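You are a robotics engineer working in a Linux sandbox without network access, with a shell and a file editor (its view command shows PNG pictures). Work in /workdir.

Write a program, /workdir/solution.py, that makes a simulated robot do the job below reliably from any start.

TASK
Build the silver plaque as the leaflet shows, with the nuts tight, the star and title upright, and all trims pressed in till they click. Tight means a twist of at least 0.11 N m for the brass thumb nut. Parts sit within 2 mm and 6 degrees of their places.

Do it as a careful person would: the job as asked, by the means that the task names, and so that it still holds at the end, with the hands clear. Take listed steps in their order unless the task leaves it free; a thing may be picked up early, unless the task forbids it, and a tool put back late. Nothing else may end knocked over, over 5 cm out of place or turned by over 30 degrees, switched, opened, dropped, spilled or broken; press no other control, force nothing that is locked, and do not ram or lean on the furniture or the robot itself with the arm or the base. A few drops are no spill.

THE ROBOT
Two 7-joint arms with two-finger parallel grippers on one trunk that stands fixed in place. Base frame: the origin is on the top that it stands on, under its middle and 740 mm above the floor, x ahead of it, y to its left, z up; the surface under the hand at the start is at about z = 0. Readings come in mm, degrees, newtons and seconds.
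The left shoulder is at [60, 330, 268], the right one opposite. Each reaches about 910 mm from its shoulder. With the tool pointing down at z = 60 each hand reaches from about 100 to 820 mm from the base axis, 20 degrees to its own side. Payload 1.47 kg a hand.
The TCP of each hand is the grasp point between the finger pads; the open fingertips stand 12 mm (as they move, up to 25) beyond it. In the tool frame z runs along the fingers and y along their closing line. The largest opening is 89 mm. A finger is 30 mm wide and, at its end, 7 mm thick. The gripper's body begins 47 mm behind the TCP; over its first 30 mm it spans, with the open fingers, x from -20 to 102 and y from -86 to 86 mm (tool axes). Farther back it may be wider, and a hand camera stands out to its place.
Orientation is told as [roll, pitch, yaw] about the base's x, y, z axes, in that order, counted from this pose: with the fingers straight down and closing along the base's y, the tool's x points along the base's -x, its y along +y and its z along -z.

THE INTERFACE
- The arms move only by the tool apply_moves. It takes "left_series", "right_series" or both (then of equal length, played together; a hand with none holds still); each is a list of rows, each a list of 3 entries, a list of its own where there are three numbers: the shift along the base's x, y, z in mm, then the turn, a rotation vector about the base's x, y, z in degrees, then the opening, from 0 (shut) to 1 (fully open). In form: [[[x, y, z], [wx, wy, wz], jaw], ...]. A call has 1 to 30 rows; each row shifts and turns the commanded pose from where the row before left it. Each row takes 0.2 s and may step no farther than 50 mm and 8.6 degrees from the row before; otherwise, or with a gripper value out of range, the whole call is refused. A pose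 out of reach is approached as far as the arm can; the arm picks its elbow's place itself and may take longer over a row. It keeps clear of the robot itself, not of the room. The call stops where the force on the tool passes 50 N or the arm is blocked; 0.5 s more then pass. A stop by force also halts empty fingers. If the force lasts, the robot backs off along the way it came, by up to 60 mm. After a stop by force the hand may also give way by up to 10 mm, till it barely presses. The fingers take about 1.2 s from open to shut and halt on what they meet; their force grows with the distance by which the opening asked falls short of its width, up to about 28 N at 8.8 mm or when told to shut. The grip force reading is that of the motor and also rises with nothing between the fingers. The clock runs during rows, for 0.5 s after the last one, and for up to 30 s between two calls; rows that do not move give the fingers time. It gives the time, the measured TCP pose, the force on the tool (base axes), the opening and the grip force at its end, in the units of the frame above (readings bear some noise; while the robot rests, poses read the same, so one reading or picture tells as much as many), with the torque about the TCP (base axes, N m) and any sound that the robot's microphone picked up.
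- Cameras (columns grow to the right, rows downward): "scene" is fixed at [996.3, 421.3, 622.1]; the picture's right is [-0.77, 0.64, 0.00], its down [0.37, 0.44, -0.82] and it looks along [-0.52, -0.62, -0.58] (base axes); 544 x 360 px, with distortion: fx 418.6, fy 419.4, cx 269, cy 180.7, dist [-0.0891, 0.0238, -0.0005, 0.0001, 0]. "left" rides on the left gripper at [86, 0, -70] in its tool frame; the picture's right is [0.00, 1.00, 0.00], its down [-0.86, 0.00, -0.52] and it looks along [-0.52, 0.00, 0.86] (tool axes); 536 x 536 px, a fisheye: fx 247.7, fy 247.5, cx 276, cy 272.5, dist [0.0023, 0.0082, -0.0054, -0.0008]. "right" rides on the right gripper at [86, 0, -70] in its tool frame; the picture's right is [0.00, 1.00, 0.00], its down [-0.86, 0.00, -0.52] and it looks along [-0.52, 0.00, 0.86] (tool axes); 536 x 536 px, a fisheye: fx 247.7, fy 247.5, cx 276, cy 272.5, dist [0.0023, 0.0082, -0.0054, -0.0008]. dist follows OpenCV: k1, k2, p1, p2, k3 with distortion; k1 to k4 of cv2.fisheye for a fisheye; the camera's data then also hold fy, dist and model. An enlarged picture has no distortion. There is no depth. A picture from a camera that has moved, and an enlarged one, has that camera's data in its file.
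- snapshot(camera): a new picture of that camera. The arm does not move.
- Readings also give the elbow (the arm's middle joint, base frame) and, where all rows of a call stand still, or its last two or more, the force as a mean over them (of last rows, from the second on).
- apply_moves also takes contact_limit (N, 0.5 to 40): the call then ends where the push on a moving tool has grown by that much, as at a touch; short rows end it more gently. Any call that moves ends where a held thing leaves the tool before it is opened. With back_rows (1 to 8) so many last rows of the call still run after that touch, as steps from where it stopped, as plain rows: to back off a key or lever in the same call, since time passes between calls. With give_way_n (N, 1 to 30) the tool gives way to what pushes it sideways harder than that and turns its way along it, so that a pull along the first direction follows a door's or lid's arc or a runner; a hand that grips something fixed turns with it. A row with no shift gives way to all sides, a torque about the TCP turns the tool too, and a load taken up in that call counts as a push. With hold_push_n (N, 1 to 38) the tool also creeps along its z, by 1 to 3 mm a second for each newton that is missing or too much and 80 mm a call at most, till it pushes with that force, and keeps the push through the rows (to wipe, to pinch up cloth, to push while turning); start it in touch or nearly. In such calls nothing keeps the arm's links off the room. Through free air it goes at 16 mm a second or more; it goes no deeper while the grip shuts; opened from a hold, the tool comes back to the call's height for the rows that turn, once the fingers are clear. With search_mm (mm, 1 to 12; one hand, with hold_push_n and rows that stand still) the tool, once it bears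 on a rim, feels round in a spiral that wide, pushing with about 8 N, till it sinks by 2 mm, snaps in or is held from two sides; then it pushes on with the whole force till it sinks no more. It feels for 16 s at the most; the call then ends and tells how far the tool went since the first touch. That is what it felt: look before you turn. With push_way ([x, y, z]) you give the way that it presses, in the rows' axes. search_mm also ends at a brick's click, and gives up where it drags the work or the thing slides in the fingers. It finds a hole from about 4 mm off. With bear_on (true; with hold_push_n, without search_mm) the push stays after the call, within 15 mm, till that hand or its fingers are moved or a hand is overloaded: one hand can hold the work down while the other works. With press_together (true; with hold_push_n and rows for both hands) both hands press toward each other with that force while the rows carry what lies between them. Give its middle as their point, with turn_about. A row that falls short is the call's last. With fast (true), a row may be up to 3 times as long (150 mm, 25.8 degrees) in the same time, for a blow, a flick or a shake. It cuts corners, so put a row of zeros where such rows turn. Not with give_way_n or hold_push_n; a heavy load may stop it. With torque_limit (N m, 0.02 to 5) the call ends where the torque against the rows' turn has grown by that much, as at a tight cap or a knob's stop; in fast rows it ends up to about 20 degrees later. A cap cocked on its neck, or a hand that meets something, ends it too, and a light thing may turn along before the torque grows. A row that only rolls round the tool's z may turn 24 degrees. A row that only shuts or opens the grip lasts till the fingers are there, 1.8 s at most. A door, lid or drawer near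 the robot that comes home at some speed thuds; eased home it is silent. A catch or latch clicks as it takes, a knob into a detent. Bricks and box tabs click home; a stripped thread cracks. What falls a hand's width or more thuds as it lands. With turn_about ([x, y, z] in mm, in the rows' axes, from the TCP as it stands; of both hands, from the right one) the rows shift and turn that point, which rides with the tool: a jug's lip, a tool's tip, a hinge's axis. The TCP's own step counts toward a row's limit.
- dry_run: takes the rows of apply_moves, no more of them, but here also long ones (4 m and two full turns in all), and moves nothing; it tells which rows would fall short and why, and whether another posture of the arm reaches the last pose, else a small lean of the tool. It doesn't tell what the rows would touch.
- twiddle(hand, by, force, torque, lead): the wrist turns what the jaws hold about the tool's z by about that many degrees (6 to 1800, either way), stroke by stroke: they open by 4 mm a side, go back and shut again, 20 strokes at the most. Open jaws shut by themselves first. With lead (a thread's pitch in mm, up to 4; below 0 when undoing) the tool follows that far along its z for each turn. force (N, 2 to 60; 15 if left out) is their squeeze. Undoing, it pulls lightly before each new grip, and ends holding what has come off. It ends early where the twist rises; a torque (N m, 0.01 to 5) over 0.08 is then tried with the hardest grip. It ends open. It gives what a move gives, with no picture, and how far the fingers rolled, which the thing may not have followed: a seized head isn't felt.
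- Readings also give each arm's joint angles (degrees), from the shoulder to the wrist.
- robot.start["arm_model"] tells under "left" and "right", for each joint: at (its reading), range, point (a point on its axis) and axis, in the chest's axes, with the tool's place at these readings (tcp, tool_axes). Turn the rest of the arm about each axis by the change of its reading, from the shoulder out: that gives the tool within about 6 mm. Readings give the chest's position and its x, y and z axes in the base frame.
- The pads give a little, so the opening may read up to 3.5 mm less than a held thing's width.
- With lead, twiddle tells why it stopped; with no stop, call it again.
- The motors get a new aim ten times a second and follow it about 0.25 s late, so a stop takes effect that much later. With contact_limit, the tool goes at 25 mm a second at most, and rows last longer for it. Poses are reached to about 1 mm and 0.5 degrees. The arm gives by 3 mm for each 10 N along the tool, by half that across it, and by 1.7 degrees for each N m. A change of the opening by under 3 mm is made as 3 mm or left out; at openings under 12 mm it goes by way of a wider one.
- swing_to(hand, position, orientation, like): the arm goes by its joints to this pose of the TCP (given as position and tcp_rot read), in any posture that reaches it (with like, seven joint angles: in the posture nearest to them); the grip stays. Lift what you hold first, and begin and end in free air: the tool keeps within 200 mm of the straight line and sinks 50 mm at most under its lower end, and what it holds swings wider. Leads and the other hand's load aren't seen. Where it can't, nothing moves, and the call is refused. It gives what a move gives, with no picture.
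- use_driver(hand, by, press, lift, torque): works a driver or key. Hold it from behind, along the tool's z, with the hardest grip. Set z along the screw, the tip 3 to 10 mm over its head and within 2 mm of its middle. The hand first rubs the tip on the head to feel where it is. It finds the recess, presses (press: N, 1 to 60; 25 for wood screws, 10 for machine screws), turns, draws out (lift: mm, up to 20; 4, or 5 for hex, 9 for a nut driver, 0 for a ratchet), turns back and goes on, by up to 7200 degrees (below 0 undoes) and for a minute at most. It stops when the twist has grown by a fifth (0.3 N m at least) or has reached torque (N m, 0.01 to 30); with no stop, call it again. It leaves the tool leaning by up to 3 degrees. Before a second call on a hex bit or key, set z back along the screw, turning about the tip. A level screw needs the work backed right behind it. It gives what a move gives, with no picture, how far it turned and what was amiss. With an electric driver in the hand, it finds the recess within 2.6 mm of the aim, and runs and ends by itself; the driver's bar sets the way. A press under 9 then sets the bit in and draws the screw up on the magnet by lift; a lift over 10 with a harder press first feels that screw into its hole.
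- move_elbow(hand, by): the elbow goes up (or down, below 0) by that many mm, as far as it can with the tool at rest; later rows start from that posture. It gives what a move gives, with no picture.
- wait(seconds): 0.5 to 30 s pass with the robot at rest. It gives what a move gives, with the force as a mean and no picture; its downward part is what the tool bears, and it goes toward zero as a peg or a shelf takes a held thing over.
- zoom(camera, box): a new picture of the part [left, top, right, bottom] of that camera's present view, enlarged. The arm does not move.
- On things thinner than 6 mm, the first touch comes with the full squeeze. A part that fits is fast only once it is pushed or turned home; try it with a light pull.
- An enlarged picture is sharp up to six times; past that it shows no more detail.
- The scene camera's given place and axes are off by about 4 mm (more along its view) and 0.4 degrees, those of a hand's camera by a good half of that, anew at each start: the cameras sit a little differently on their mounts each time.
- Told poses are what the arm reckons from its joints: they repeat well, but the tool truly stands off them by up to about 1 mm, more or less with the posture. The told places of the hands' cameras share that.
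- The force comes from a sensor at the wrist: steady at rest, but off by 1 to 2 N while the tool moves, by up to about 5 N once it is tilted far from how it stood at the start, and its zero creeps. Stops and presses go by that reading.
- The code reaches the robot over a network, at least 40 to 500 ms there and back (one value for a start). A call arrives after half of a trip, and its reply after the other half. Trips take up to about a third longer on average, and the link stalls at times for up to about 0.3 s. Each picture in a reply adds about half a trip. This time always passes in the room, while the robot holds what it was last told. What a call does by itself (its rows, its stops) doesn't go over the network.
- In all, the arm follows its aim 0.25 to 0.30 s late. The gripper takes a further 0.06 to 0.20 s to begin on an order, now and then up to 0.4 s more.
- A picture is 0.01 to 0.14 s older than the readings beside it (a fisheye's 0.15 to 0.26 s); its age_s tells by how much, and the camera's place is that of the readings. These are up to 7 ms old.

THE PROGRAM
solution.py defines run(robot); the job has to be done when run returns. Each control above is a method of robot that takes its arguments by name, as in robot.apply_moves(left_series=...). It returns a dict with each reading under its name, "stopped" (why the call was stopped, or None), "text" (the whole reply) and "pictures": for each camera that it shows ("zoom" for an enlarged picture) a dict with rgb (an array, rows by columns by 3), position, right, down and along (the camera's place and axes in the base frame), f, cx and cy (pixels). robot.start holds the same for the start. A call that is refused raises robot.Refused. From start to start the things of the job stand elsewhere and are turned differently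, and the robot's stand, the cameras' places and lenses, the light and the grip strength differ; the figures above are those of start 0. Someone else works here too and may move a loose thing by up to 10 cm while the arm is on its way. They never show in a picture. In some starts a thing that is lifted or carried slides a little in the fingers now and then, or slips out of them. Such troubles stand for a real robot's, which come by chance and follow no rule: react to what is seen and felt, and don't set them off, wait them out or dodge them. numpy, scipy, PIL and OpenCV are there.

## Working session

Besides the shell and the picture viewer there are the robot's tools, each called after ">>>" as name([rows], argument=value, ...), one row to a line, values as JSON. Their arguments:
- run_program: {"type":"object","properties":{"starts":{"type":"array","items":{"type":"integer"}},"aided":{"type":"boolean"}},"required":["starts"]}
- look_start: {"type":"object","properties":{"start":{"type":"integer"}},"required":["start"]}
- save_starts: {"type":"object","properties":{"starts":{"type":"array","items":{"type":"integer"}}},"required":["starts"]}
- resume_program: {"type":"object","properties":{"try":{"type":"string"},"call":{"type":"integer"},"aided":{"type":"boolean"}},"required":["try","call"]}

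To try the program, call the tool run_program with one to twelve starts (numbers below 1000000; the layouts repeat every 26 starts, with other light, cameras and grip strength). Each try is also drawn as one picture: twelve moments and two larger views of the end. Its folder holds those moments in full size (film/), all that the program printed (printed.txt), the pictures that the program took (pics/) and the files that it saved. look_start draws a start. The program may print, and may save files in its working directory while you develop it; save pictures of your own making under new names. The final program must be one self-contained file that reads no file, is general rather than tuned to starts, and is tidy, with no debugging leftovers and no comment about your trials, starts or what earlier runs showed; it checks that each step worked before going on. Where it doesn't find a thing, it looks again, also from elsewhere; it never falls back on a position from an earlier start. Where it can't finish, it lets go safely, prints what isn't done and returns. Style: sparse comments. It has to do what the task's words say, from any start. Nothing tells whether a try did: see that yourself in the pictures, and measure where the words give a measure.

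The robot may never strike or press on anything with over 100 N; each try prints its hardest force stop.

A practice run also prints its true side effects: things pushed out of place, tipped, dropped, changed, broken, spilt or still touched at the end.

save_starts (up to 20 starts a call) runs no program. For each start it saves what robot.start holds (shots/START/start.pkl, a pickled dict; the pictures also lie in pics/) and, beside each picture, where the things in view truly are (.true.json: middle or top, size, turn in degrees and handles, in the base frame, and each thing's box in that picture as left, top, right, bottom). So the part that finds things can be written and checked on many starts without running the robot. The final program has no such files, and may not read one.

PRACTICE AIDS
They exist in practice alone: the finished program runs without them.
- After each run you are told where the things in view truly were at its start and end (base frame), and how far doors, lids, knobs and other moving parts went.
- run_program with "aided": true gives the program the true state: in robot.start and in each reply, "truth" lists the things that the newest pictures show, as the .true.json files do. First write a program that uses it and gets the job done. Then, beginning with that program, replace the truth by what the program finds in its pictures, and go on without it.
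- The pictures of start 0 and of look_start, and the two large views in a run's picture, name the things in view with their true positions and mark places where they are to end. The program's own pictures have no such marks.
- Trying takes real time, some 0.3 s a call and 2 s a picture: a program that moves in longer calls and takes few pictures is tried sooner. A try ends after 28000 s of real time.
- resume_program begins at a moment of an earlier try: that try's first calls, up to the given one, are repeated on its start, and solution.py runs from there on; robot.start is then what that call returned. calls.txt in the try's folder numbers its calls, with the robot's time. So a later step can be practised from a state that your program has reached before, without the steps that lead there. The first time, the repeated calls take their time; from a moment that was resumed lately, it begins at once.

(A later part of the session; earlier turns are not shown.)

>>> run_program(starts=[1,3,5,6,8,9,12,14,17,20,22,24])

```text
start 1: the program ran to its end; ended at 3513 s after 1839 calls; force stops 0; side effects: none; picture: runs/033_start1/film.png
truly, at the start (base frame, mm): plaque back middle [414.0, -49.0, 31.0], turned -86.0 degrees; brown window card middle [391.0, -305.0, 17.0], turned 90.0 degrees; black window card middle [549.0, -419.0, 17.0], turned 90.0 degrees; blue window card middle [391.0, -191.0, 17.0], turned 90.0 degrees; red window card middle [549.0, -305.0, 17.0], turned 90.0 degrees; silver window card middle [391.0, -419.0, 17.0], turned 90.0 degrees; mirror tile middle [549.0, -191.0, 16.0], turned 90.0 degrees; black collar middle [358.0, 98.0, 10.0], turned 156.0 degrees; black collar middle [503.0, 160.0, 10.0], turned 46.0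 degrees; black collar middle [381.0, 210.0, 10.0], turned 111.0 degrees; black collar middle [394.0, 347.0, 4.0], turned -154.0 degrees; brass thumb nut middle [497.0, 118.0, 14.0], turned -128.0 degrees; brass thumb nut middle [559.0, 81.0, 14.0], turned -90.0 degrees; brass thumb nut middle [616.0, 204.0, 8.0], turned -178.0 degrees; brass thumb nut middle [496.0, 197.0, 14.0], turned -37.0 degrees; blue gem stud middle [482.0, 67.0, 8.0], turned -127.0 degrees
truly, at the end (base frame, mm): plaque back middle [414.0, -48.0, 31.0], turned -85.0 degrees; brown window card middle [414.0, -48.0, 23.0], turned -86.0 degrees; black window card middle [414.0, -48.0, 28.0], turned -85.0 degrees; blue window card middle [414.0, -48.0, 33.0], turned -85.0 degrees; red window card middle [414.0, -48.0, 38.0], turned -85.0 degrees; silver window card middle [414.0, -48.0, 43.0], turned -85.0 degrees; mirror tile middle [433.0, -46.0, 22.0], turned 94.0 degrees; black collar middle [436.0, -59.0, 32.0], turned -143.0 degrees; black collar middle [468.0, -8.0, 50.0], turned 9.0 degrees; black collar middle [386.0, 151.0, 10.0], turned -104.0 degrees; black collar middle [474.0, -78.0, 50.0], turned 134.0 degrees; brass thumb nut middle [497.0, 118.0, 14.0], turned -128.0 degrees; brass thumb nut middle [559.0, 81.0, 14.0], turned -90.0 degrees; brass thumb nut middle [616.0, 204.0, 8.0], turned -178.0 degrees; brass thumb nut middle [496.0, 197.0, 14.0], turned -37.0 degrees; blue gem stud middle [392.0, -71.0, 49.0], turned -68.0 degrees
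collar: dropped on purpose
collar: dropped on purpose
collar: the collar lies where it cannot be gripped
collar: the collar lies where it cannot be gripped
collar: the collar lies where it cannot be gripped
collar: the collar lies where it cannot be gripped
collar: the collar lies where it cannot be gripped
collar: dropped on purpose
collar: the collar lies where it cannot be gripped
FAILED collar
title: dropped on purpose
blue gem: dropped on purpose
star: dropped on purpose

start 3: the program ran to its end; ended at 1996 s after 1127 calls; force stops 0; side effects: none; picture: runs/033_start3/film.png
truly, at the start (base frame, mm): plaque back middle [451.0, -31.0, 31.0], turned 87.0 degrees; brown window card middle [391.0, -305.0, 17.0], turned 90.0 degrees; black window card middle [549.0, -419.0, 17.0], turned 90.0 degrees; blue window card middle [391.0, -191.0, 17.0], turned 90.0 degrees; red window card middle [549.0, -305.0, 17.0], turned 90.0 degrees; silver window card middle [391.0, -419.0, 17.0], turned 90.0 degrees; mirror tile middle [549.0, -191.0, 16.0], turned 90.0 degrees; black collar middle [579.0, 54.0, 4.0], turned -135.0 degrees; black collar middle [389.0, 129.0, 10.0], turned 163.0 degrees; black collar middle [605.0, 301.0, 7.0], turned 3.0 degrees; black collar middle [496.0, 227.0, 10.0], turned -36.0 degrees; brass thumb nut middle [563.0, 126.0, 14.0], turned 60.0 degrees; brass thumb nut middle [396.0, 88.0, 14.0], turned -161.0 degrees; brass thumb nut middle [342.0, 97.0, 8.0], turned 146.0 degrees; brass thumb nut middle [538.0, 237.0, 14.0], turned -127.0 degrees; blue gem stud middle [478.0, 102.0, 14.0], turned 102.0 degrees
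truly, at the end (base frame, mm): plaque back middle [451.0, -32.0, 31.0], turned 86.0 degrees; black window card middle [451.0, -32.0, 28.0], turned 86.0 degrees; blue window card middle [451.0, -32.0, 33.0], turned 86.0 degrees; red window card middle [451.0, -32.0, 38.0], turned 86.0 degrees; silver window card middle [451.0, -32.0, 43.0], turned 86.0 degrees; mirror tile middle [432.0, -31.0, 22.0], turned 86.0 degrees; black collar middle [510.0, -1.0, 50.0], turned -132.0 degrees; black collar middle [391.0, -63.0, 50.0], turned 134.0 degrees; black collar middle [505.0, -70.0, 50.0], turned 163.0 degrees; black collar middle [396.0, 7.0, 50.0], turned -5.0 degrees; brass thumb nut middle [392.0, -63.0, 62.0], turned 116.0 degrees; brass thumb nut middle [451.0, 54.0, 8.0], turned 155.0 degrees; brass thumb nut middle [396.0, 7.0, 62.0], turned 163.0 degrees; brass thumb nut middle [436.0, 43.0, 8.0], turned -163.0 degrees; blue gem stud middle [477.0, -11.0, 49.0], turned 17.0 degrees; red gem stud middle [475.0, -33.0, 49.0], turned -143.0 degrees
collar: dropped on purpose
collar: dropped on purpose
collar: dropped on purpose
nut: dropped on purpose
nut: dropped on purpose
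nut: the nut lies where it cannot be gripped
nut: the nut lies where it cannot be gripped
nut: the nut lies where it cannot be gripped
nut: the nut lies where it cannot be gripped
nut: the nut lies where it cannot be gripped
nut: the nut lies where it cannot be gripped
nut: the nut lies where it cannot be gripped
FAILED nut
title: dropped on purpose
blue gem: dropped on purpose
star: dropped on purpose
star: no star is to be seen
star: no star is to be seen
star: no star is to be seen
star: no star is to be seen
star: no star is to be seen
star: no star is to be seen
FAILED star

start 5: the program ran to its end; ended at 3966 s after 2367 calls; force stops 0; side effects: none; picture: runs/033_start5/film.png
truly, at the start (base frame, mm): plaque back middle [405.0, -42.0, 31.0], turned 92.0 degrees; brown window card middle [391.0, -305.0, 17.0], turned 90.0 degrees; black window card middle [549.0, -419.0, 17.0], turned 90.0 degrees; blue window card middle [391.0, -191.0, 17.0], turned 90.0 degrees; red window card middle [549.0, -305.0, 17.0], turned 90.0 degrees; silver window card middle [391.0, -419.0, 17.0], turned 90.0 degrees; mirror tile middle [549.0, -191.0, 16.0], turned 90.0 degrees; black collar middle [391.0, 67.0, 4.0], turned 77.0 degrees; black collar middle [427.0, 69.0, 7.0], turned -132.0 degrees; black collar middle [345.0, 276.0, 7.0], turned -97.0 degrees; black collar middle [575.0, 286.0, 10.0], turned -166.0 degrees; brass thumb nut middle [569.0, 107.0, 14.0], turned 20.0 degrees; brass thumb nut middle [540.0, 54.0, 8.0], turned -160.0 degrees; brass thumb nut middle [345.0, 111.0, 11.0], turned -133.0 degrees; brass thumb nut middle [619.0, 210.0, 9.0], turned 79.0 degrees; blue gem stud middle [381.0, 116.0, 14.0], turned -178.0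 degrees
truly, at the end (base frame, mm): plaque back middle [423.0, -40.0, 31.0], turned 91.0 degrees; brown window card middle [424.0, -40.0, 23.0], turned 92.0 degrees; black window card middle [423.0, -41.0, 28.0], turned 92.0 degrees; blue window card middle [423.0, -41.0, 33.0], turned 92.0 degrees; red window card middle [424.0, -41.0, 38.0], turned 92.0 degrees; silver window card middle [423.0, -41.0, 43.0], turned 92.0 degrees; mirror tile middle [405.0, -41.0, 22.0], turned 92.0 degrees; black collar middle [481.0, -74.0, 50.0], turned 61.0 degrees; black collar middle [480.0, -4.0, 50.0], turned 44.0 degrees; black collar middle [366.0, -7.0, 50.0], turned 146.0 degrees; black collar middle [368.0, -77.0, 50.0], turned 120.0 degrees; brass thumb nut middle [481.0, -74.0, 62.0], turned -140.0 degrees; brass thumb nut middle [480.0, -4.0, 62.0], turned -45.0 degrees; brass thumb nut middle [367.0, -77.0, 62.0], turned -74.0 degrees; brass thumb nut middle [366.0, -7.0, 62.0], turned 21.0 degrees; blue gem stud middle [417.0, -36.0, 32.0], turned 26.0 degrees
brown card: the brown card has slipped out
collar: dropped on purpose
collar: dropped on purpose
nut: dropped on purpose
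nut: dropped on purpose
nut: dropped on purpose
title: dropped on purpose
title: no title is to be seen
title: no title is to be seen
title: no title is to be seen
title: no title is to be seen
title: no title is to be seen
title: no title is to be seen
FAILED title
red gem: dropped on purpose
red gem: the red gem does not go in
red gem: the red gem is not in its place
red gem: the red gem lies where it cannot be gripped
red gem: the red gem lies where it cannot be gripped
red gem: the red gem lies where it cannot be gripped
red gem: the red gem lies where it cannot be gripped
FAILED red gem
blue gem: dropped on purpose
blue gem: the blue gem is not in its place
blue gem: the blue gem lies where it cannot be gripped
blue gem: the blue gem lies where it cannot be gripped
blue gem: the blue gem lies where it cannot be gripped
blue gem: the blue gem lies where it cannot be gripped
blue gem: the blue gem lies where it cannot be gripped
FAILED blue gem
star: dropped on purpose
star: the plaque is not where it was
star: the plaque is not where it was
star: the plaque is not where it was
star: the plaque is not where it was
star: the plaque is not where it was
star: the plaque is not where it was
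FAILED star

start 6: the program ran to its end; ended at 2132 s after 1327 calls; force stops 0; side effects: pq collar2 on the floor; picture: runs/033_start6/film.png
truly, at the start (base frame, mm): plaque back middle [412.0, -52.0, 31.0], turned 87.0 degrees; brown window card middle [391.0, -305.0, 17.0], turned 90.0 degrees; black window card middle [549.0, -419.0, 17.0], turned 90.0 degrees; blue window card middle [391.0, -191.0, 17.0], turned 90.0 degrees; red window card middle [549.0, -305.0, 17.0], turned 90.0 degrees; silver window card middle [391.0, -419.0, 17.0], turned 90.0 degrees; mirror tile middle [549.0, -191.0, 16.0], turned 90.0 degrees; black collar middle [579.0, 33.0, 4.0], turned 33.0 degrees; black collar middle [464.0, 68.0, 7.0], turned -176.0 degrees; black collar middle [522.0, 303.0, 4.0], turned -153.0 degrees; black collar middle [394.0, 272.0, 10.0], turned 150.0 degrees; brass thumb nut middle [400.0, 123.0, 14.0], turned 137.0 degrees; brass thumb nut middle [483.0, 125.0, 14.0], turned -57.0 degrees; brass thumb nut middle [597.0, 159.0, 14.0], turned 106.0 degrees; brass thumb nut middle [596.0, 275.0, 14.0], turned 34.0 degrees; blue gem stud middle [373.0, 77.0, 14.0], turned -71.0 degrees
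truly, at the end (base frame, mm): plaque back middle [412.0, -52.0, 31.0], turned 87.0 degrees; brown window card middle [412.0, -51.0, 23.0], turned 87.0 degrees; black window card middle [412.0, -51.0, 28.0], turned 87.0 degrees; blue window card middle [412.0, -51.0, 33.0], turned 87.0 degrees; red window card middle [412.0, -51.0, 38.0], turned 87.0 degrees; silver window card middle [412.0, -51.0, 43.0], turned 87.0 degrees; mirror tile middle [394.0, -51.0, 22.0], turned 87.0 degrees; black collar middle [353.0, -83.0, 50.0], turned 7.0 degrees; black collar middle [357.0, -13.0, 50.0], turned 156.0 degrees; black collar middle [923.0, 636.0, -733.0], turned -9.0 degrees; black collar middle [274.0, -226.0, 7.0], turned 39.0 degrees; brass thumb nut middle [400.0, 123.0, 14.0], turned 137.0 degrees; brass thumb nut middle [483.0, 125.0, 14.0], turned -57.0 degrees; brass thumb nut middle [597.0, 159.0, 14.0], turned 106.0 degrees; brass thumb nut middle [596.0, 275.0, 14.0], turned 34.0 degrees; blue gem stud middle [437.0, -30.0, 49.0], turned 147.0 degrees
collar: dropped on purpose
collar: dropped on purpose
collar: no collar is to be seen
collar: no collar is to be seen
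collar: no collar is to be seen
collar: no collar is to be seen
collar: the fingers missed the collar
collar: the fingers missed the collar
FAILED collar
title: dropped on purpose
red gem: dropped on purpose
blue gem: dropped on purpose
blue gem: dropped on purpose
star: dropped on purpose

start 8: the program ran to its end; ended at 2668 s after 1485 calls; force stops 0; side effects: none; picture: runs/033_start8/film.png
truly, at the start (base frame, mm): plaque back middle [436.0, -34.0, 31.0], turned 85.0 degrees; brown window card middle [391.0, -305.0, 17.0], turned 90.0 degrees; black window card middle [549.0, -419.0, 17.0], turned 90.0 degrees; blue window card middle [391.0, -191.0, 17.0], turned 90.0 degrees; red window card middle [549.0, -305.0, 17.0], turned 90.0 degrees; silver window card middle [391.0, -419.0, 17.0], turned 90.0 degrees; mirror tile middle [549.0, -191.0, 16.0], turned 90.0 degrees; black collar middle [499.0, 96.0, 10.0], turned -18.0 degrees; black collar middle [365.0, 96.0, 10.0], turned -59.0 degrees; black collar middle [372.0, 293.0, 10.0], turned -123.0 degrees; black collar middle [615.0, 275.0, 4.0], turned 167.0 degrees; brass thumb nut middle [553.0, 63.0, 8.0], turned 91.0 degrees; brass thumb nut middle [406.0, 146.0, 14.0], turned 48.0 degrees; brass thumb nut middle [602.0, 62.0, 9.0], turned -173.0 degrees; brass thumb nut middle [343.0, 162.0, 8.0], turned 44.0 degrees; blue gem stud middle [562.0, 110.0, 14.0], turned -64.0 degrees
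truly, at the end (base frame, mm): plaque back middle [442.0, -37.0, 31.0], turned 81.0 degrees; brown window card middle [442.0, -37.0, 23.0], turned 81.0 degrees; black window card middle [442.0, -37.0, 28.0], turned 81.0 degrees; blue window card middle [442.0, -37.0, 33.0], turned 81.0 degrees; red window card middle [442.0, -37.0, 38.0], turned 81.0 degrees; silver window card middle [442.0, -37.0, 43.0], turned 81.0 degrees; mirror tile middle [423.0, -34.0, 22.0], turned 81.0 degrees; black collar middle [391.0, 6.0, 50.0], turned -53.0 degrees; black collar middle [380.0, -63.0, 50.0], turned -93.0 degrees; black collar middle [492.0, -80.0, 50.0], turned 138.0 degrees; black collar middle [503.0, -11.0, 50.0], turned 114.0 degrees; brass thumb nut middle [504.0, -11.0, 62.0], turned -154.0 degrees; brass thumb nut middle [391.0, 7.0, 62.0], turned 43.0 degrees; brass thumb nut middle [380.0, -63.0, 62.0], turned -97.0 degrees; brass thumb nut middle [493.0, -80.0, 62.0], turned 90.0 degrees; blue gem stud middle [462.0, -63.0, 49.0], turned -37.0 degrees
collar: dropped on purpose
collar: dropped on purpose
collar: the fingers missed the collar
collar: the fingers missed the collar
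collar: the fingers missed the collar
collar: the fingers missed the collar
nut: dropped on purpose
nut: dropped on purpose
nut: the nut is not on its post
nut: dropped on purpose
title: dropped on purpose
red gem: dropped on purpose
red gem: the red gem lies where it cannot be gripped
red gem: the red gem lies where it cannot be gripped
red gem: the red gem lies where it cannot be gripped
red gem: the red gem lies where it cannot be gripped
red gem: the red gem lies where it cannot be gripped
red gem: the red gem lies where it cannot be gripped
FAILED red gem
blue gem: dropped on purpose
blue gem: the blue gem lies where it cannot be gripped
blue gem: the blue gem lies where it cannot be gripped
blue gem: the blue gem lies where it cannot be gripped
blue gem: the blue gem lies where it cannot be gripped
blue gem: the blue gem lies where it cannot be gripped
blue gem: the blue gem lies where it cannot be gripped
blue gem: the blue gem lies where it cannot be gripped
FAILED blue gem

start 9: the program ran to its end; ended at 3520 s after 1728 calls; force stops 0; side effects: none; picture: runs/033_start9/film.png
truly, at the start (base frame, mm): plaque back middle [465.0, 63.0, 31.0], turned 93.0 degrees; brown window card middle [391.0, -205.0, 17.0], turned 90.0 degrees; black window card middle [549.0, -319.0, 17.0], turned 90.0 degrees; blue window card middle [391.0, -91.0, 17.0], turned 90.0 degrees; red window card middle [549.0, -205.0, 17.0], turned 90.0 degrees; silver window card middle [391.0, -319.0, 17.0], turned 90.0 degrees; mirror tile middle [549.0, -91.0, 16.0], turned 90.0 degrees; black collar middle [404.0, 221.0, 10.0], turned -98.0 degrees; black collar middle [540.0, 232.0, 10.0], turned -160.0 degrees; black collar middle [596.0, 362.0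, 10.0], turned -20.0 degrees; black collar middle [533.0, 314.0, 10.0], turned 173.0 degrees; brass thumb nut middle [535.0, 163.0, 8.0], turned -95.0 degrees; brass thumb nut middle [388.0, 187.0, 14.0], turned -1.0 degrees; brass thumb nut middle [343.0, 344.0, 8.0], turned 161.0 degrees; brass thumb nut middle [346.0, 205.0, 11.0], turned 139.0 degrees; blue gem stud middle [436.0, 149.0, 8.0], turned 137.0 degrees
truly, at the end (base frame, mm): plaque back middle [467.0, 73.0, 31.0], turned 95.0 degrees; brown window card middle [466.0, 73.0, 23.0], turned 95.0 degrees; black window card middle [466.0, 73.0, 28.0], turned 95.0 degrees; blue window card middle [466.0, 72.0, 33.0], turned 95.0 degrees; red window card middle [467.0, 73.0, 38.0], turned 95.0 degrees; silver window card middle [466.0, 72.0, 43.0], turned 95.0 degrees; mirror tile middle [448.0, 71.0, 22.0], turned 95.0 degrees; black collar middle [521.0, 113.0, 50.0], turned -120.0 degrees; black collar middle [527.0, 42.0, 50.0], turned -43.0 degrees; black collar middle [407.0, 103.0, 50.0], turned -93.0 degrees; black collar middle [413.0, 33.0, 50.0], turned 118.0 degrees; brass thumb nut middle [520.0, 113.0, 62.0], turned 49.0 degrees; brass thumb nut middle [413.0, 33.0, 62.0], turned 8.0 degrees; brass thumb nut middle [407.0, 103.0, 62.0], turned -178.0 degrees; brass thumb nut middle [482.0, 148.0, 9.0], turned -16.0 degrees; blue gem stud middle [492.0, 53.0, 49.0], turned 4.0 degrees
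collar: dropped on purpose
collar: dropped on purpose
collar: dropped on purpose
nut: dropped on purpose
nut: dropped on purpose
nut: dropped on purpose
nut: the nut lies where it cannot be gripped
nut: the nut lies where it cannot be gripped
nut: the nut lies where it cannot be gripped
nut: the nut lies where it cannot be gripped
nut: the nut lies where it cannot be gripped
nut: the nut lies where it cannot be gripped
FAILED nut
title: dropped on purpose
title: no title is to be seen
title: no title is to be seen
title: no title is to be seen
title: no title is to be seen
title: no title is to be seen
title: no title is to be seen
FAILED title
red gem: dropped on purpose
red gem: the fingers met something over the red gem
red gem: the fingers met something over the red gem
red gem: the fingers met something over the red gem
red gem: the fingers met something over the red gem
red gem: the fingers met something over the red gem
red gem: the fingers met something over the red gem
FAILED red gem
blue gem: dropped on purpose
blue gem: the fingers met something over the blue gem
star: dropped on purpose

start 12: the program ran to its end; ended at 505 s after 265 calls; force stops 0; side effects: none; picture: runs/033_start12/film.png
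truly, at the start (base frame, mm): plaque back middle [404.0, 71.0, 31.0], turned 88.0 degrees; brown window card middle [391.0, -205.0, 17.0], turned 90.0 degrees; black window card middle [549.0, -319.0, 17.0], turned 90.0 degrees; blue window card middle [391.0, -91.0, 17.0], turned 90.0 degrees; red window card middle [549.0, -205.0, 17.0], turned 90.0 degrees; silver window card middle [391.0, -319.0, 17.0], turned 90.0 degrees; mirror tile middle [549.0, -91.0, 16.0], turned 90.0 degrees; black collar middle [414.0, 222.0, 10.0], turned -118.0 degrees; black collar middle [493.0, 245.0, 10.0], turned -98.0 degrees; black collar middle [369.0, 344.0, 10.0], turned 20.0 degrees; black collar middle [585.0, 174.0, 8.0], turned 56.0 degrees; brass thumb nut middle [527.0, 169.0, 8.0], turned -62.0 degrees; brass thumb nut middle [477.0, 204.0, 14.0], turned 67.0 degrees; brass thumb nut middle [551.0, 391.0, 14.0], turned 108.0 degrees; brass thumb nut middle [480.0, 300.0, 14.0], turned 64.0 degrees; blue gem stud middle [461.0, 166.0, 8.0], turned -102.0 degrees
truly, at the end (base frame, mm): plaque back middle [404.0, 71.0, 31.0], turned 88.0 degrees; brown window card middle [391.0, -205.0, 17.0], turned 90.0 degrees; black window card middle [549.0, -319.0, 17.0], turned 90.0 degrees; blue window card middle [391.0, -91.0, 17.0], turned 90.0 degrees; red window card middle [549.0, -205.0, 17.0], turned 90.0 degrees; silver window card middle [391.0, -319.0, 17.0], turned 90.0 degrees; mirror tile middle [549.0, -91.0, 16.0], turned 90.0 degrees; black collar middle [414.0, 222.0, 10.0], turned -118.0 degrees; black collar middle [493.0, 245.0, 10.0], turned -98.0 degrees; black collar middle [369.0, 343.0, 10.0], turned 20.0 degrees; black collar middle [548.0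, 206.0, 10.0], turned 82.0 degrees; brass thumb nut middle [527.0, 169.0, 8.0], turned -62.0 degrees; brass thumb nut middle [477.0, 204.0, 14.0], turned 67.0 degrees; brass thumb nut middle [551.0, 391.0, 14.0], turned 108.0 degrees; brass thumb nut middle [480.0, 300.0, 14.0], turned 64.0 degrees; blue gem stud middle [461.0, 166.0, 8.0], turned -102.0 degrees
readying the right hand: no card shows well enough to check the camera by
readying the right hand: no card shows well enough to check the camera by
readying the right hand: no card shows well enough to check the camera by
readying the right hand: no card shows well enough to check the camera by
readying the right hand: no card shows well enough to check the camera by
readying the right hand: no card shows well enough to check the camera by
readying the right hand: no card shows well enough to check the camera by
FAILED readying the right hand

start 14: the program ran to its end; ended at 3109 s after 1650 calls; force stops 1, the hardest at 86 N; side effects: none; picture: runs/033_start14/film.png
truly, at the start (base frame, mm): plaque back middle [433.0, 14.0, 31.0], turned 95.0 degrees; brown window card middle [391.0, -255.0, 17.0], turned 90.0 degrees; black window card middle [549.0, -369.0, 17.0], turned 90.0 degrees; blue window card middle [391.0, -141.0, 17.0], turned 90.0 degrees; red window card middle [549.0, -255.0, 17.0], turned 90.0 degrees; silver window card middle [391.0, -369.0, 17.0], turned 90.0 degrees; mirror tile middle [549.0, -141.0, 16.0], turned 90.0 degrees; black collar middle [572.0, 90.0, 4.0], turned 96.0 degrees; black collar middle [547.0, 185.0, 10.0], turned -125.0 degrees; black collar middle [554.0, 306.0, 10.0], turned 101.0 degrees; black collar middle [617.0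, 162.0, 4.0], turned -105.0 degrees; brass thumb nut middle [426.0, 154.0, 14.0], turned -148.0 degrees; brass thumb nut middle [517.0, 114.0, 8.0], turned 139.0 degrees; brass thumb nut middle [597.0, 223.0, 14.0], turned -131.0 degrees; brass thumb nut middle [340.0, 318.0, 9.0], turned -95.0 degrees; blue gem stud middle [458.0, 108.0, 7.0], turned -139.0 degrees
truly, at the end (base frame, mm): plaque back middle [431.0, 15.0, 31.0], turned 95.0 degrees; brown window card middle [432.0, 15.0, 23.0], turned 95.0 degrees; black window card middle [431.0, 15.0, 28.0], turned 95.0 degrees; blue window card middle [431.0, 14.0, 33.0], turned 95.0 degrees; red window card middle [431.0, 14.0, 38.0], turned 95.0 degrees; silver window card middle [431.0, 14.0, 43.0], turned 95.0 degrees; mirror tile middle [413.0, 14.0, 22.0], turned 95.0 degrees; black collar middle [372.0, 44.0, 50.0], turned 55.0 degrees; black collar middle [491.0, -15.0, 50.0], turned 114.0 degrees; black collar middle [378.0, -25.0, 50.0], turned 23.0 degrees; black collar middle [485.0, 54.0, 50.0], turned 118.0 degrees; brass thumb nut middle [372.0, 45.0, 62.0], turned -121.0 degrees; brass thumb nut middle [491.0, -15.0, 62.0], turned -18.0 degrees; brass thumb nut middle [378.0, -25.0, 62.0], turned -91.0 degrees; brass thumb nut middle [485.0, 54.0, 62.0], turned -168.0 degrees; blue gem stud middle [457.0, -5.0, 49.0], turned 141.0 degrees
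collar: dropped on purpose
collar: dropped on purpose
collar: dropped on purpose
collar: dropped on purpose
nut: dropped on purpose
nut: dropped on purpose
nut: dropped on purpose
nut: dropped on purpose
title: dropped on purpose
title: no title is to be seen
title: no title is to be seen
title: no title is to be seen
title: no title is to be seen
title: no title is to be seen
title: no title is to be seen
FAILED title
red gem: dropped on purpose
red gem: the fingers met something over the red gem
red gem: the fingers met something over the red gem
red gem: the fingers met something over the red gem
red gem: the fingers met something over the red gem
red gem: the fingers met something over the red gem
red gem: the fingers met something over the red gem
FAILED red gem
blue gem: dropped on purpose

start 17: the program ran to its end; ended at 1848 s after 1177 calls; force stops 0; side effects: none; picture: runs/033_start17/film.png
truly, at the start (base frame, mm): plaque back middle [475.0, -32.0, 31.0], turned -86.0 degrees; brown window card middle [391.0, -305.0, 17.0], turned 90.0 degrees; black window card middle [549.0, -419.0, 17.0], turned 90.0 degrees; blue window card middle [391.0, -191.0, 17.0], turned 90.0 degrees; red window card middle [549.0, -305.0, 17.0], turned 90.0 degrees; silver window card middle [391.0, -419.0, 17.0], turned 90.0 degrees; mirror tile middle [549.0, -191.0, 16.0], turned 90.0 degrees; black collar middle [413.0, 150.0, 10.0], turned 85.0 degrees; black collar middle [554.0, 67.0, 7.0], turned -9.0 degrees; black collar middle [616.0, 253.0, 4.0], turned 72.0 degrees; black collar middle [397.0, 258.0, 10.0], turned -53.0 degrees; brass thumb nut middle [461.0, 64.0, 8.0], turned -1.0 degrees; brass thumb nut middle [565.0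, 160.0, 14.0], turned -41.0 degrees; brass thumb nut middle [615.0, 112.0, 11.0], turned 108.0 degrees; brass thumb nut middle [617.0, 180.0, 8.0], turned 82.0 degrees; blue gem stud middle [513.0, 66.0, 8.0], turned 120.0 degrees
truly, at the end (base frame, mm): plaque back middle [475.0, -33.0, 31.0], turned -86.0 degrees; black window card middle [475.0, -33.0, 28.0], turned -86.0 degrees; blue window card middle [476.0, -33.0, 33.0], turned -86.0 degrees; red window card middle [476.0, -33.0, 38.0], turned -86.0 degrees; silver window card middle [475.0, -33.0, 43.0], turned -86.0 degrees; mirror tile middle [495.0, -32.0, 22.0], turned 94.0 degrees; black collar middle [413.0, 150.0, 10.0], turned 85.0 degrees; black collar middle [530.0, 6.0, 50.0], turned -19.0 degrees; black collar middle [616.0, 253.0, 4.0], turned 72.0 degrees; black collar middle [529.0, 6.0, 58.0], turned -112.0 degrees; brass thumb nut middle [461.0, 64.0, 8.0], turned -1.0 degrees; brass thumb nut middle [565.0, 160.0, 14.0], turned -41.0 degrees; brass thumb nut middle [566.0, 201.0, 14.0], turned 117.0 degrees; brass thumb nut middle [617.0, 180.0, 8.0], turned 82.0 degrees; blue gem stud middle [449.0, -13.0, 49.0], turned -103.0 degrees; red gem stud middle [451.0, -35.0, 49.0], turned 106.0 degrees
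collar: dropped on purpose
collar: the collar is 8.1 mm off its height
collar: the collar is 8.0 mm off its height
collar: the collar is 8.0 mm off its height
collar: the collar is 8.4 mm off its height
collar: the collar is 8.2 mm off its height
collar: the collar is 8.1 mm off its height
FAILED collar
red gem: dropped on purpose
blue gem: dropped on purpose
blue gem: dropped on purpose
blue gem: the blue gem lies where it cannot be gripped
blue gem: the blue gem lies where it cannot be gripped
blue gem: the blue gem lies where it cannot be gripped
blue gem: the blue gem lies where it cannot be gripped
blue gem: the blue gem lies where it cannot be gripped
blue gem: the blue gem lies where it cannot be gripped
FAILED blue gem

start 20: the program ran to its end; ended at 2972 s after 1579 calls; force stops 0; side effects: none; picture: runs/033_start20/film.png
truly, at the start (base frame, mm): plaque back middle [422.0, 25.0, 31.0], turned -95.0 degrees; brown window card middle [391.0, -255.0, 17.0], turned 90.0 degrees; black window card middle [549.0, -369.0, 17.0], turned 90.0 degrees; blue window card middle [391.0, -141.0, 17.0], turned 90.0 degrees; red window card middle [549.0, -255.0, 17.0], turned 90.0 degrees; silver window card middle [391.0, -369.0, 17.0], turned 90.0 degrees; mirror tile middle [549.0, -141.0, 16.0], turned 90.0 degrees; black collar middle [364.0, 129.0, 10.0], turned 150.0 degrees; black collar middle [541.0, 100.0, 4.0], turned 165.0 degrees; black collar middle [481.0, 354.0, 4.0], turned -92.0 degrees; black collar middle [610.0, 178.0, 8.0], turned 57.0 degrees; brass thumb nut middle [409.0, 175.0, 14.0], turned -156.0 degrees; brass thumb nut middle [581.0, 117.0, 11.0], turned 169.0 degrees; brass thumb nut middle [427.0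, 333.0, 14.0], turned 20.0 degrees; brass thumb nut middle [375.0, 354.0, 8.0], turned -8.0 degrees; blue gem stud middle [415.0, 129.0, 14.0], turned -52.0 degrees
truly, at the end (base frame, mm): plaque back middle [424.0, 25.0, 31.0], turned -96.0 degrees; brown window card middle [424.0, 26.0, 23.0], turned -96.0 degrees; black window card middle [424.0, 25.0, 28.0], turned -96.0 degrees; blue window card middle [424.0, 25.0, 33.0], turned -96.0 degrees; red window card middle [424.0, 25.0, 38.0], turned -96.0 degrees; silver window card middle [424.0, 25.0, 43.0], turned -96.0 degrees; mirror tile middle [443.0, 24.0, 22.0], turned 84.0 degrees; black collar middle [477.0, -15.0, 50.0], turned -162.0 degrees; black collar middle [371.0, 66.0, 50.0], turned -167.0 degrees; black collar middle [364.0, -3.0, 50.0], turned -92.0 degrees; black collar middle [484.0, 54.0, 50.0], turned 0.0 degrees; brass thumb nut middle [485.0, 54.0, 62.0], turned -86.0 degrees; brass thumb nut middle [477.0, -16.0, 62.0], turned -142.0 degrees; brass thumb nut middle [363.0, -3.0, 62.0], turned 35.0 degrees; brass thumb nut middle [401.0, 327.0, 14.0], turned -143.0 degrees; blue gem stud middle [402.0, 50.0, 49.0], turned -163.0 degrees
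collar: dropped on purpose
collar: the collar is no longer where it was
collar: dropped on purpose
collar: dropped on purpose
nut: dropped on purpose
nut: dropped on purpose
nut: dropped on purpose
nut: the nut does not go in
nut: the nut does not go in
nut: the nut does not go in
nut: the nut does not go in
nut: the nut does not go in
nut: the nut does not go in
FAILED nut
title: dropped on purpose
red gem: dropped on purpose
blue gem: dropped on purpose
blue gem: dropped on purpose

start 22: the program ran to its end; ended at 2041 s after 1273 calls; force stops 0; side effects: none; picture: runs/033_start22/film.png
truly, at the start (base frame, mm): plaque back middle [425.0, -34.0, 31.0], turned 83.0 degrees; brown window card middle [391.0, -305.0, 17.0], turned 90.0 degrees; black window card middle [549.0, -419.0, 17.0], turned 90.0 degrees; blue window card middle [391.0, -191.0, 17.0], turned 90.0 degrees; red window card middle [549.0, -305.0, 17.0], turned 90.0 degrees; silver window card middle [391.0, -419.0, 17.0], turned 90.0 degrees; mirror tile middle [549.0, -191.0, 16.0], turned 90.0 degrees; black collar middle [582.0, 48.0, 4.0], turned -141.0 degrees; black collar middle [428.0, 114.0, 10.0], turned 96.0 degrees; black collar middle [386.0, 276.0, 10.0], turned -95.0 degrees; black collar middle [361.0, 237.0, 10.0], turned -92.0 degrees; brass thumb nut middle [548.0, 120.0, 14.0], turned -60.0 degrees; brass thumb nut middle [512.0, 106.0, 14.0], turned 27.0 degrees; brass thumb nut middle [343.0, 121.0, 8.0], turned -92.0 degrees; brass thumb nut middle [416.0, 215.0, 14.0], turned 95.0 degrees; blue gem stud middle [526.0, 67.0, 8.0], turned -152.0 degrees
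truly, at the end (base frame, mm): plaque back middle [425.0, -30.0, 31.0], turned 82.0 degrees; brown window card middle [425.0, -30.0, 23.0], turned 82.0 degrees; black window card middle [425.0, -30.0, 28.0], turned 82.0 degrees; blue window card middle [425.0, -31.0, 33.0], turned 82.0 degrees; red window card middle [425.0, -31.0, 38.0], turned 82.0 degrees; silver window card middle [425.0, -30.0, 43.0], turned 82.0 degrees; mirror tile middle [407.0, -27.0, 22.0], turned 82.0 degrees; black collar middle [582.0, 48.0, 4.0], turned -141.0 degrees; black collar middle [429.0, 114.0, 10.0], turned 96.0 degrees; black collar middle [363.0, -57.0, 58.0], turned -157.0 degrees; black collar middle [364.0, -57.0, 50.0], turned -138.0 degrees; brass thumb nut middle [548.0, 120.0, 14.0], turned -60.0 degrees; brass thumb nut middle [512.0, 106.0, 14.0], turned 27.0 degrees; brass thumb nut middle [343.0, 121.0, 8.0], turned -92.0 degrees; brass thumb nut middle [416.0, 215.0, 14.0], turned 95.0 degrees; blue gem stud middle [278.0, 3.0, 7.0], turned 53.0 degrees
collar: dropped on purpose
collar: the collar is 8.6 mm off its height
collar: the collar is 8.7 mm off its height
collar: the collar is 8.5 mm off its height
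collar: the collar is 8.4 mm off its height
collar: the collar is 8.6 mm off its height
collar: the collar is 8.6 mm off its height
FAILED collar
title: dropped on purpose
red gem: the red gem is no longer where it was
red gem: dropped on purpose
red gem: the red gem has slipped out
red gem: the red gem lies where it cannot be gripped
red gem: the red gem lies where it cannot be gripped
red gem: the red gem lies where it cannot be gripped
red gem: the red gem lies where it cannot be gripped
FAILED red gem
blue gem: dropped on purpose
blue gem: dropped on purpose
blue gem: no blue gem is to be seen
blue gem: no blue gem is to be seen
blue gem: no blue gem is to be seen
blue gem: no blue gem is to be seen
blue gem: no blue gem is to be seen
blue gem: no blue gem is to be seen
FAILED blue gem

start 24: the program ran to its end; ended at 2165 s after 1364 calls; force stops 0; side effects: none; picture: runs/033_start24/film.png
truly, at the start (base frame, mm): plaque back middle [397.0, -70.0, 31.0], turned 99.0 degrees; brown window card middle [391.0, -355.0, 17.0], turned 90.0 degrees; black window card middle [549.0, -469.0, 17.0], turned 90.0 degrees; blue window card middle [391.0, -241.0, 17.0], turned 90.0 degrees; red window card middle [549.0, -355.0, 17.0], turned 90.0 degrees; silver window card middle [391.0, -469.0, 17.0], turned 90.0 degrees; mirror tile middle [549.0, -241.0, 16.0], turned 90.0 degrees; black collar middle [523.0, 15.0, 4.0], turned -134.0 degrees; black collar middle [500.0, 59.0, 10.0], turned 0.0 degrees; black collar middle [617.0, 223.0, 4.0], turned -116.0 degrees; black collar middle [531.0, 145.0, 10.0], turned -178.0 degrees; brass thumb nut middle [375.0, 71.0, 14.0], turned -26.0 degrees; brass thumb nut middle [534.0, 78.0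, 14.0], turned 67.0 degrees; brass thumb nut middle [594.0, 93.0, 14.0], turned 156.0 degrees; brass thumb nut middle [479.0, 137.0, 14.0], turned 117.0 degrees; blue gem stud middle [424.0, 29.0, 14.0], turned 20.0 degrees
truly, at the end (base frame, mm): plaque back middle [396.0, -71.0, 31.0], turned 99.0 degrees; brown window card middle [397.0, -70.0, 23.0], turned 99.0 degrees; black window card middle [396.0, -71.0, 28.0], turned 98.0 degrees; blue window card middle [397.0, -71.0, 33.0], turned 98.0 degrees; red window card middle [397.0, -71.0, 38.0], turned 98.0 degrees; silver window card middle [396.0, -70.0, 43.0], turned 99.0 degrees; mirror tile middle [378.0, -74.0, 22.0], turned 98.0 degrees; black collar middle [447.0, -27.0, 50.0], turned -131.0 degrees; black collar middle [345.0, -113.0, 50.0], turned -26.0 degrees; black collar middle [335.0, -44.0, 50.0], turned 158.0 degrees; black collar middle [422.0, 9.0, 7.0], turned -118.0 degrees; brass thumb nut middle [375.0, 71.0, 14.0], turned -26.0 degrees; brass thumb nut middle [534.0, 78.0, 14.0], turned 67.0 degrees; brass thumb nut middle [594.0, 93.0, 14.0], turned 156.0 degrees; brass thumb nut middle [534.0, 177.0, 14.0], turned 122.0 degrees; blue gem stud middle [423.0, -88.0, 49.0], turned -111.0 degrees
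collar: dropped on purpose
collar: dropped on purpose
collar: the collar lies where it cannot be gripped
collar: the collar lies where it cannot be gripped
collar: the collar lies where it cannot be gripped
collar: the collar lies where it cannot be gripped
collar: the collar lies where it cannot be gripped
collar: the collar lies where it cannot be gripped
collar: the collar lies where it cannot be gripped
FAILED collar
title: dropped on purpose
title: no title is to be seen
title: no title is to be seen
title: no title is to be seen
title: no title is to be seen
title: no title is to be seen
title: no title is to be seen
FAILED title
red gem: dropped on purpose
red gem: the fingers met something over the red gem
red gem: the fingers met something over the red gem
red gem: the fingers met something over the red gem
red gem: the fingers met something over the red gem
red gem: the fingers met something over the red gem
red gem: the fingers met something over the red gem
FAILED red gem
blue gem: dropped on purpose
blue gem: no blue gem is to be seen
blue gem: no blue gem is to be seen
blue gem: no blue gem is to be seen
blue gem: no blue gem is to be seen
blue gem: no blue gem is to be seen
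blue gem: no blue gem is to be seen
blue gem: no blue gem is to be seen
FAILED blue gem
```

```bash
cd /workdir
grep -A14 "step 2 ready" runs/033_start12/log.txt | grep -v "^#" | cut -c1-170; grep -c . runs/033_start12/log.txt; grep "calibrate \[" runs/033_start12/log.txt | grep -v resting | cut -c1-120 | head -5; grep -n -B4 -A2 "passed its limit" runs/033_start14/log.txt | cut -c1-200
```

```text
==== step 2 readying the right hand after call 207 real 506
   pic 072_look_from
   fit resting<calibrate<change_hands [ 390.19 -206.92    6.9 ] tilt 0 yaw -179.8 d [-1.81  1.68 -7.1   0.    0.    0.19] q 0.98
   fit resting<calibrate<change_hands [ 390.19 -206.92    6.9 ] tilt 0 yaw -179.8 d [-1.81  1.68 -7.1   0.    0.    0.19] q 0.98
   pic 073_look_from
   fit resting<calibrate<change_hands [ 548.03 -206.65    6.26] tilt 0 yaw -179.8 d [ 4.03  1.95 -7.74  0.    0.    0.19] q 0.94
   fit resting<calibrate<change_hands [ 548.03 -206.65    6.26] tilt 0 yaw -179.8 d [ 4.03  1.95 -7.74  0.    0.    0.19] q 0.94
   pic 074_look_from
!!!! TROUBLE no card shows well enough to check the camera by ['change_hands', 'calibrate']
   pic 075_look_from
350
   calibrate [ 392.87 -205.2    13.99] tilt 0 yaw -180.0 q 0.85 [ 1.19  1.62 -2.54  0.23  0.31 -0.03]
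1957-#1557 2946s l play2<settle<insert 3 [455.6, -17.9, 80.4] [0.1, 0.0, 85.2] F [-0.5, -0.9, 0.8] Tz -0.01 gap 14.1 19.9 q [44, 22, -3, 114, 2, 44, -54] 
1958-#1558 2947s l play2<settle<insert 3 [454.9, -17.1, 79.5] [-0.1, 0.1, 85.0] F [-0.5, -0.7, 1.1] Tz -0.01 gap 14.1 18.7 q [44, 22, -3, 115, 1, 43, -55] 
1959-#1559 2948s l play2<settle<insert 3 [455.8, -17.5, 80.2] [-0.1, 0.1, 85.3] F [-0.5, -1.0, 1.3] Tz -0.02 gap 14.1 19.2 q [44, 22, -3, 114, 1, 44, -54] 
1960-#1560 2950s l play2<feel<insert 8 [455.6, -17.8, 79.9] [-0.1, 0.1, 85.3] F [-0.7, -0.9, 1.5] Tz -0.01 gap 14.1 19.3 q [44, 22, -2, 114, 1, 44, -54] ['stopped in row 2 (left hand): the force on th
1961:#1561 2951s l play2<press<insert 3 [454.9, -17.9, 78.3] [0.1, -0.1, 85.2] F [-0.4, -0.7, 0.8] Tz -0.01 gap 14.1 18.6 q [44, 22, -2, 114, 1, 44, -54] ['stops so far: 1, the hardest at 86 N', 'stop
1962-#1562 2960s l play2<search<insert 3 [456.9, -15.1, 72.8] [0.5, 0.3, 85.9] F [-0.5, -1.6, 1.6] Tz 0.0 gap 14.1 19.6 q [43, 23, -2, 114, 2, 43, -54] ['the left tool went since the first touch: [-0.
1963-#1563 2962s l play2<grip<release 1 [456.9, -15.0, 72.6] [0.5, 0.3, 85.9] F [-0.7, -0.9, 0.9] Tz -0.01 gap 18.9 0.0 q [43, 23, -2, 114, 2, 43, -54] ['stops so far: 1, the hardest at 86 N']
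```

```bash
cd /workdir && wc -l src/*.py && ls dev && cat build.sh && ls runs | tail -20
```

```text
   89 src/a_geometry.py
  265 src/b_vision.py
  133 src/c_parts.py
  289 src/d_finding.py
  282 src/e_arm.py
  135 src/f_planning.py
  272 src/g_bench.py
  533 src/h_job.py
 1998 total
base.py
dbg.py
drop.py
drop2.py
e1.py
e10.py
e11.py
e12.py
e13.py
e2.py
e3.py
e4.py
e5.py
e6.py
e7.py
e8.py
e9.py
ed.py
full.py
fv.py
kin.py
lg.sh
log.py
mock.py
plan.sh
r1.py
resume.py
sm.py
sol.py
st15.py
trace.py
vis.py
x1.py
#!/bin/bash
# usage: build.sh [dev entry files...]
cd /workdir; cat src/*.py "$@" > solution.py; cat src/*.py > dev/sol.py; python3 -m py_compile solution.py && wc -l solution.py
032_start67
032_start68
032_start69
032_start70
032_start71
032_start72
032_start78
032_start82
033_start1
033_start12
033_start14
033_start17
033_start20
033_start22
033_start24
033_start3
033_start5
033_start6
033_start8
033_start9
```

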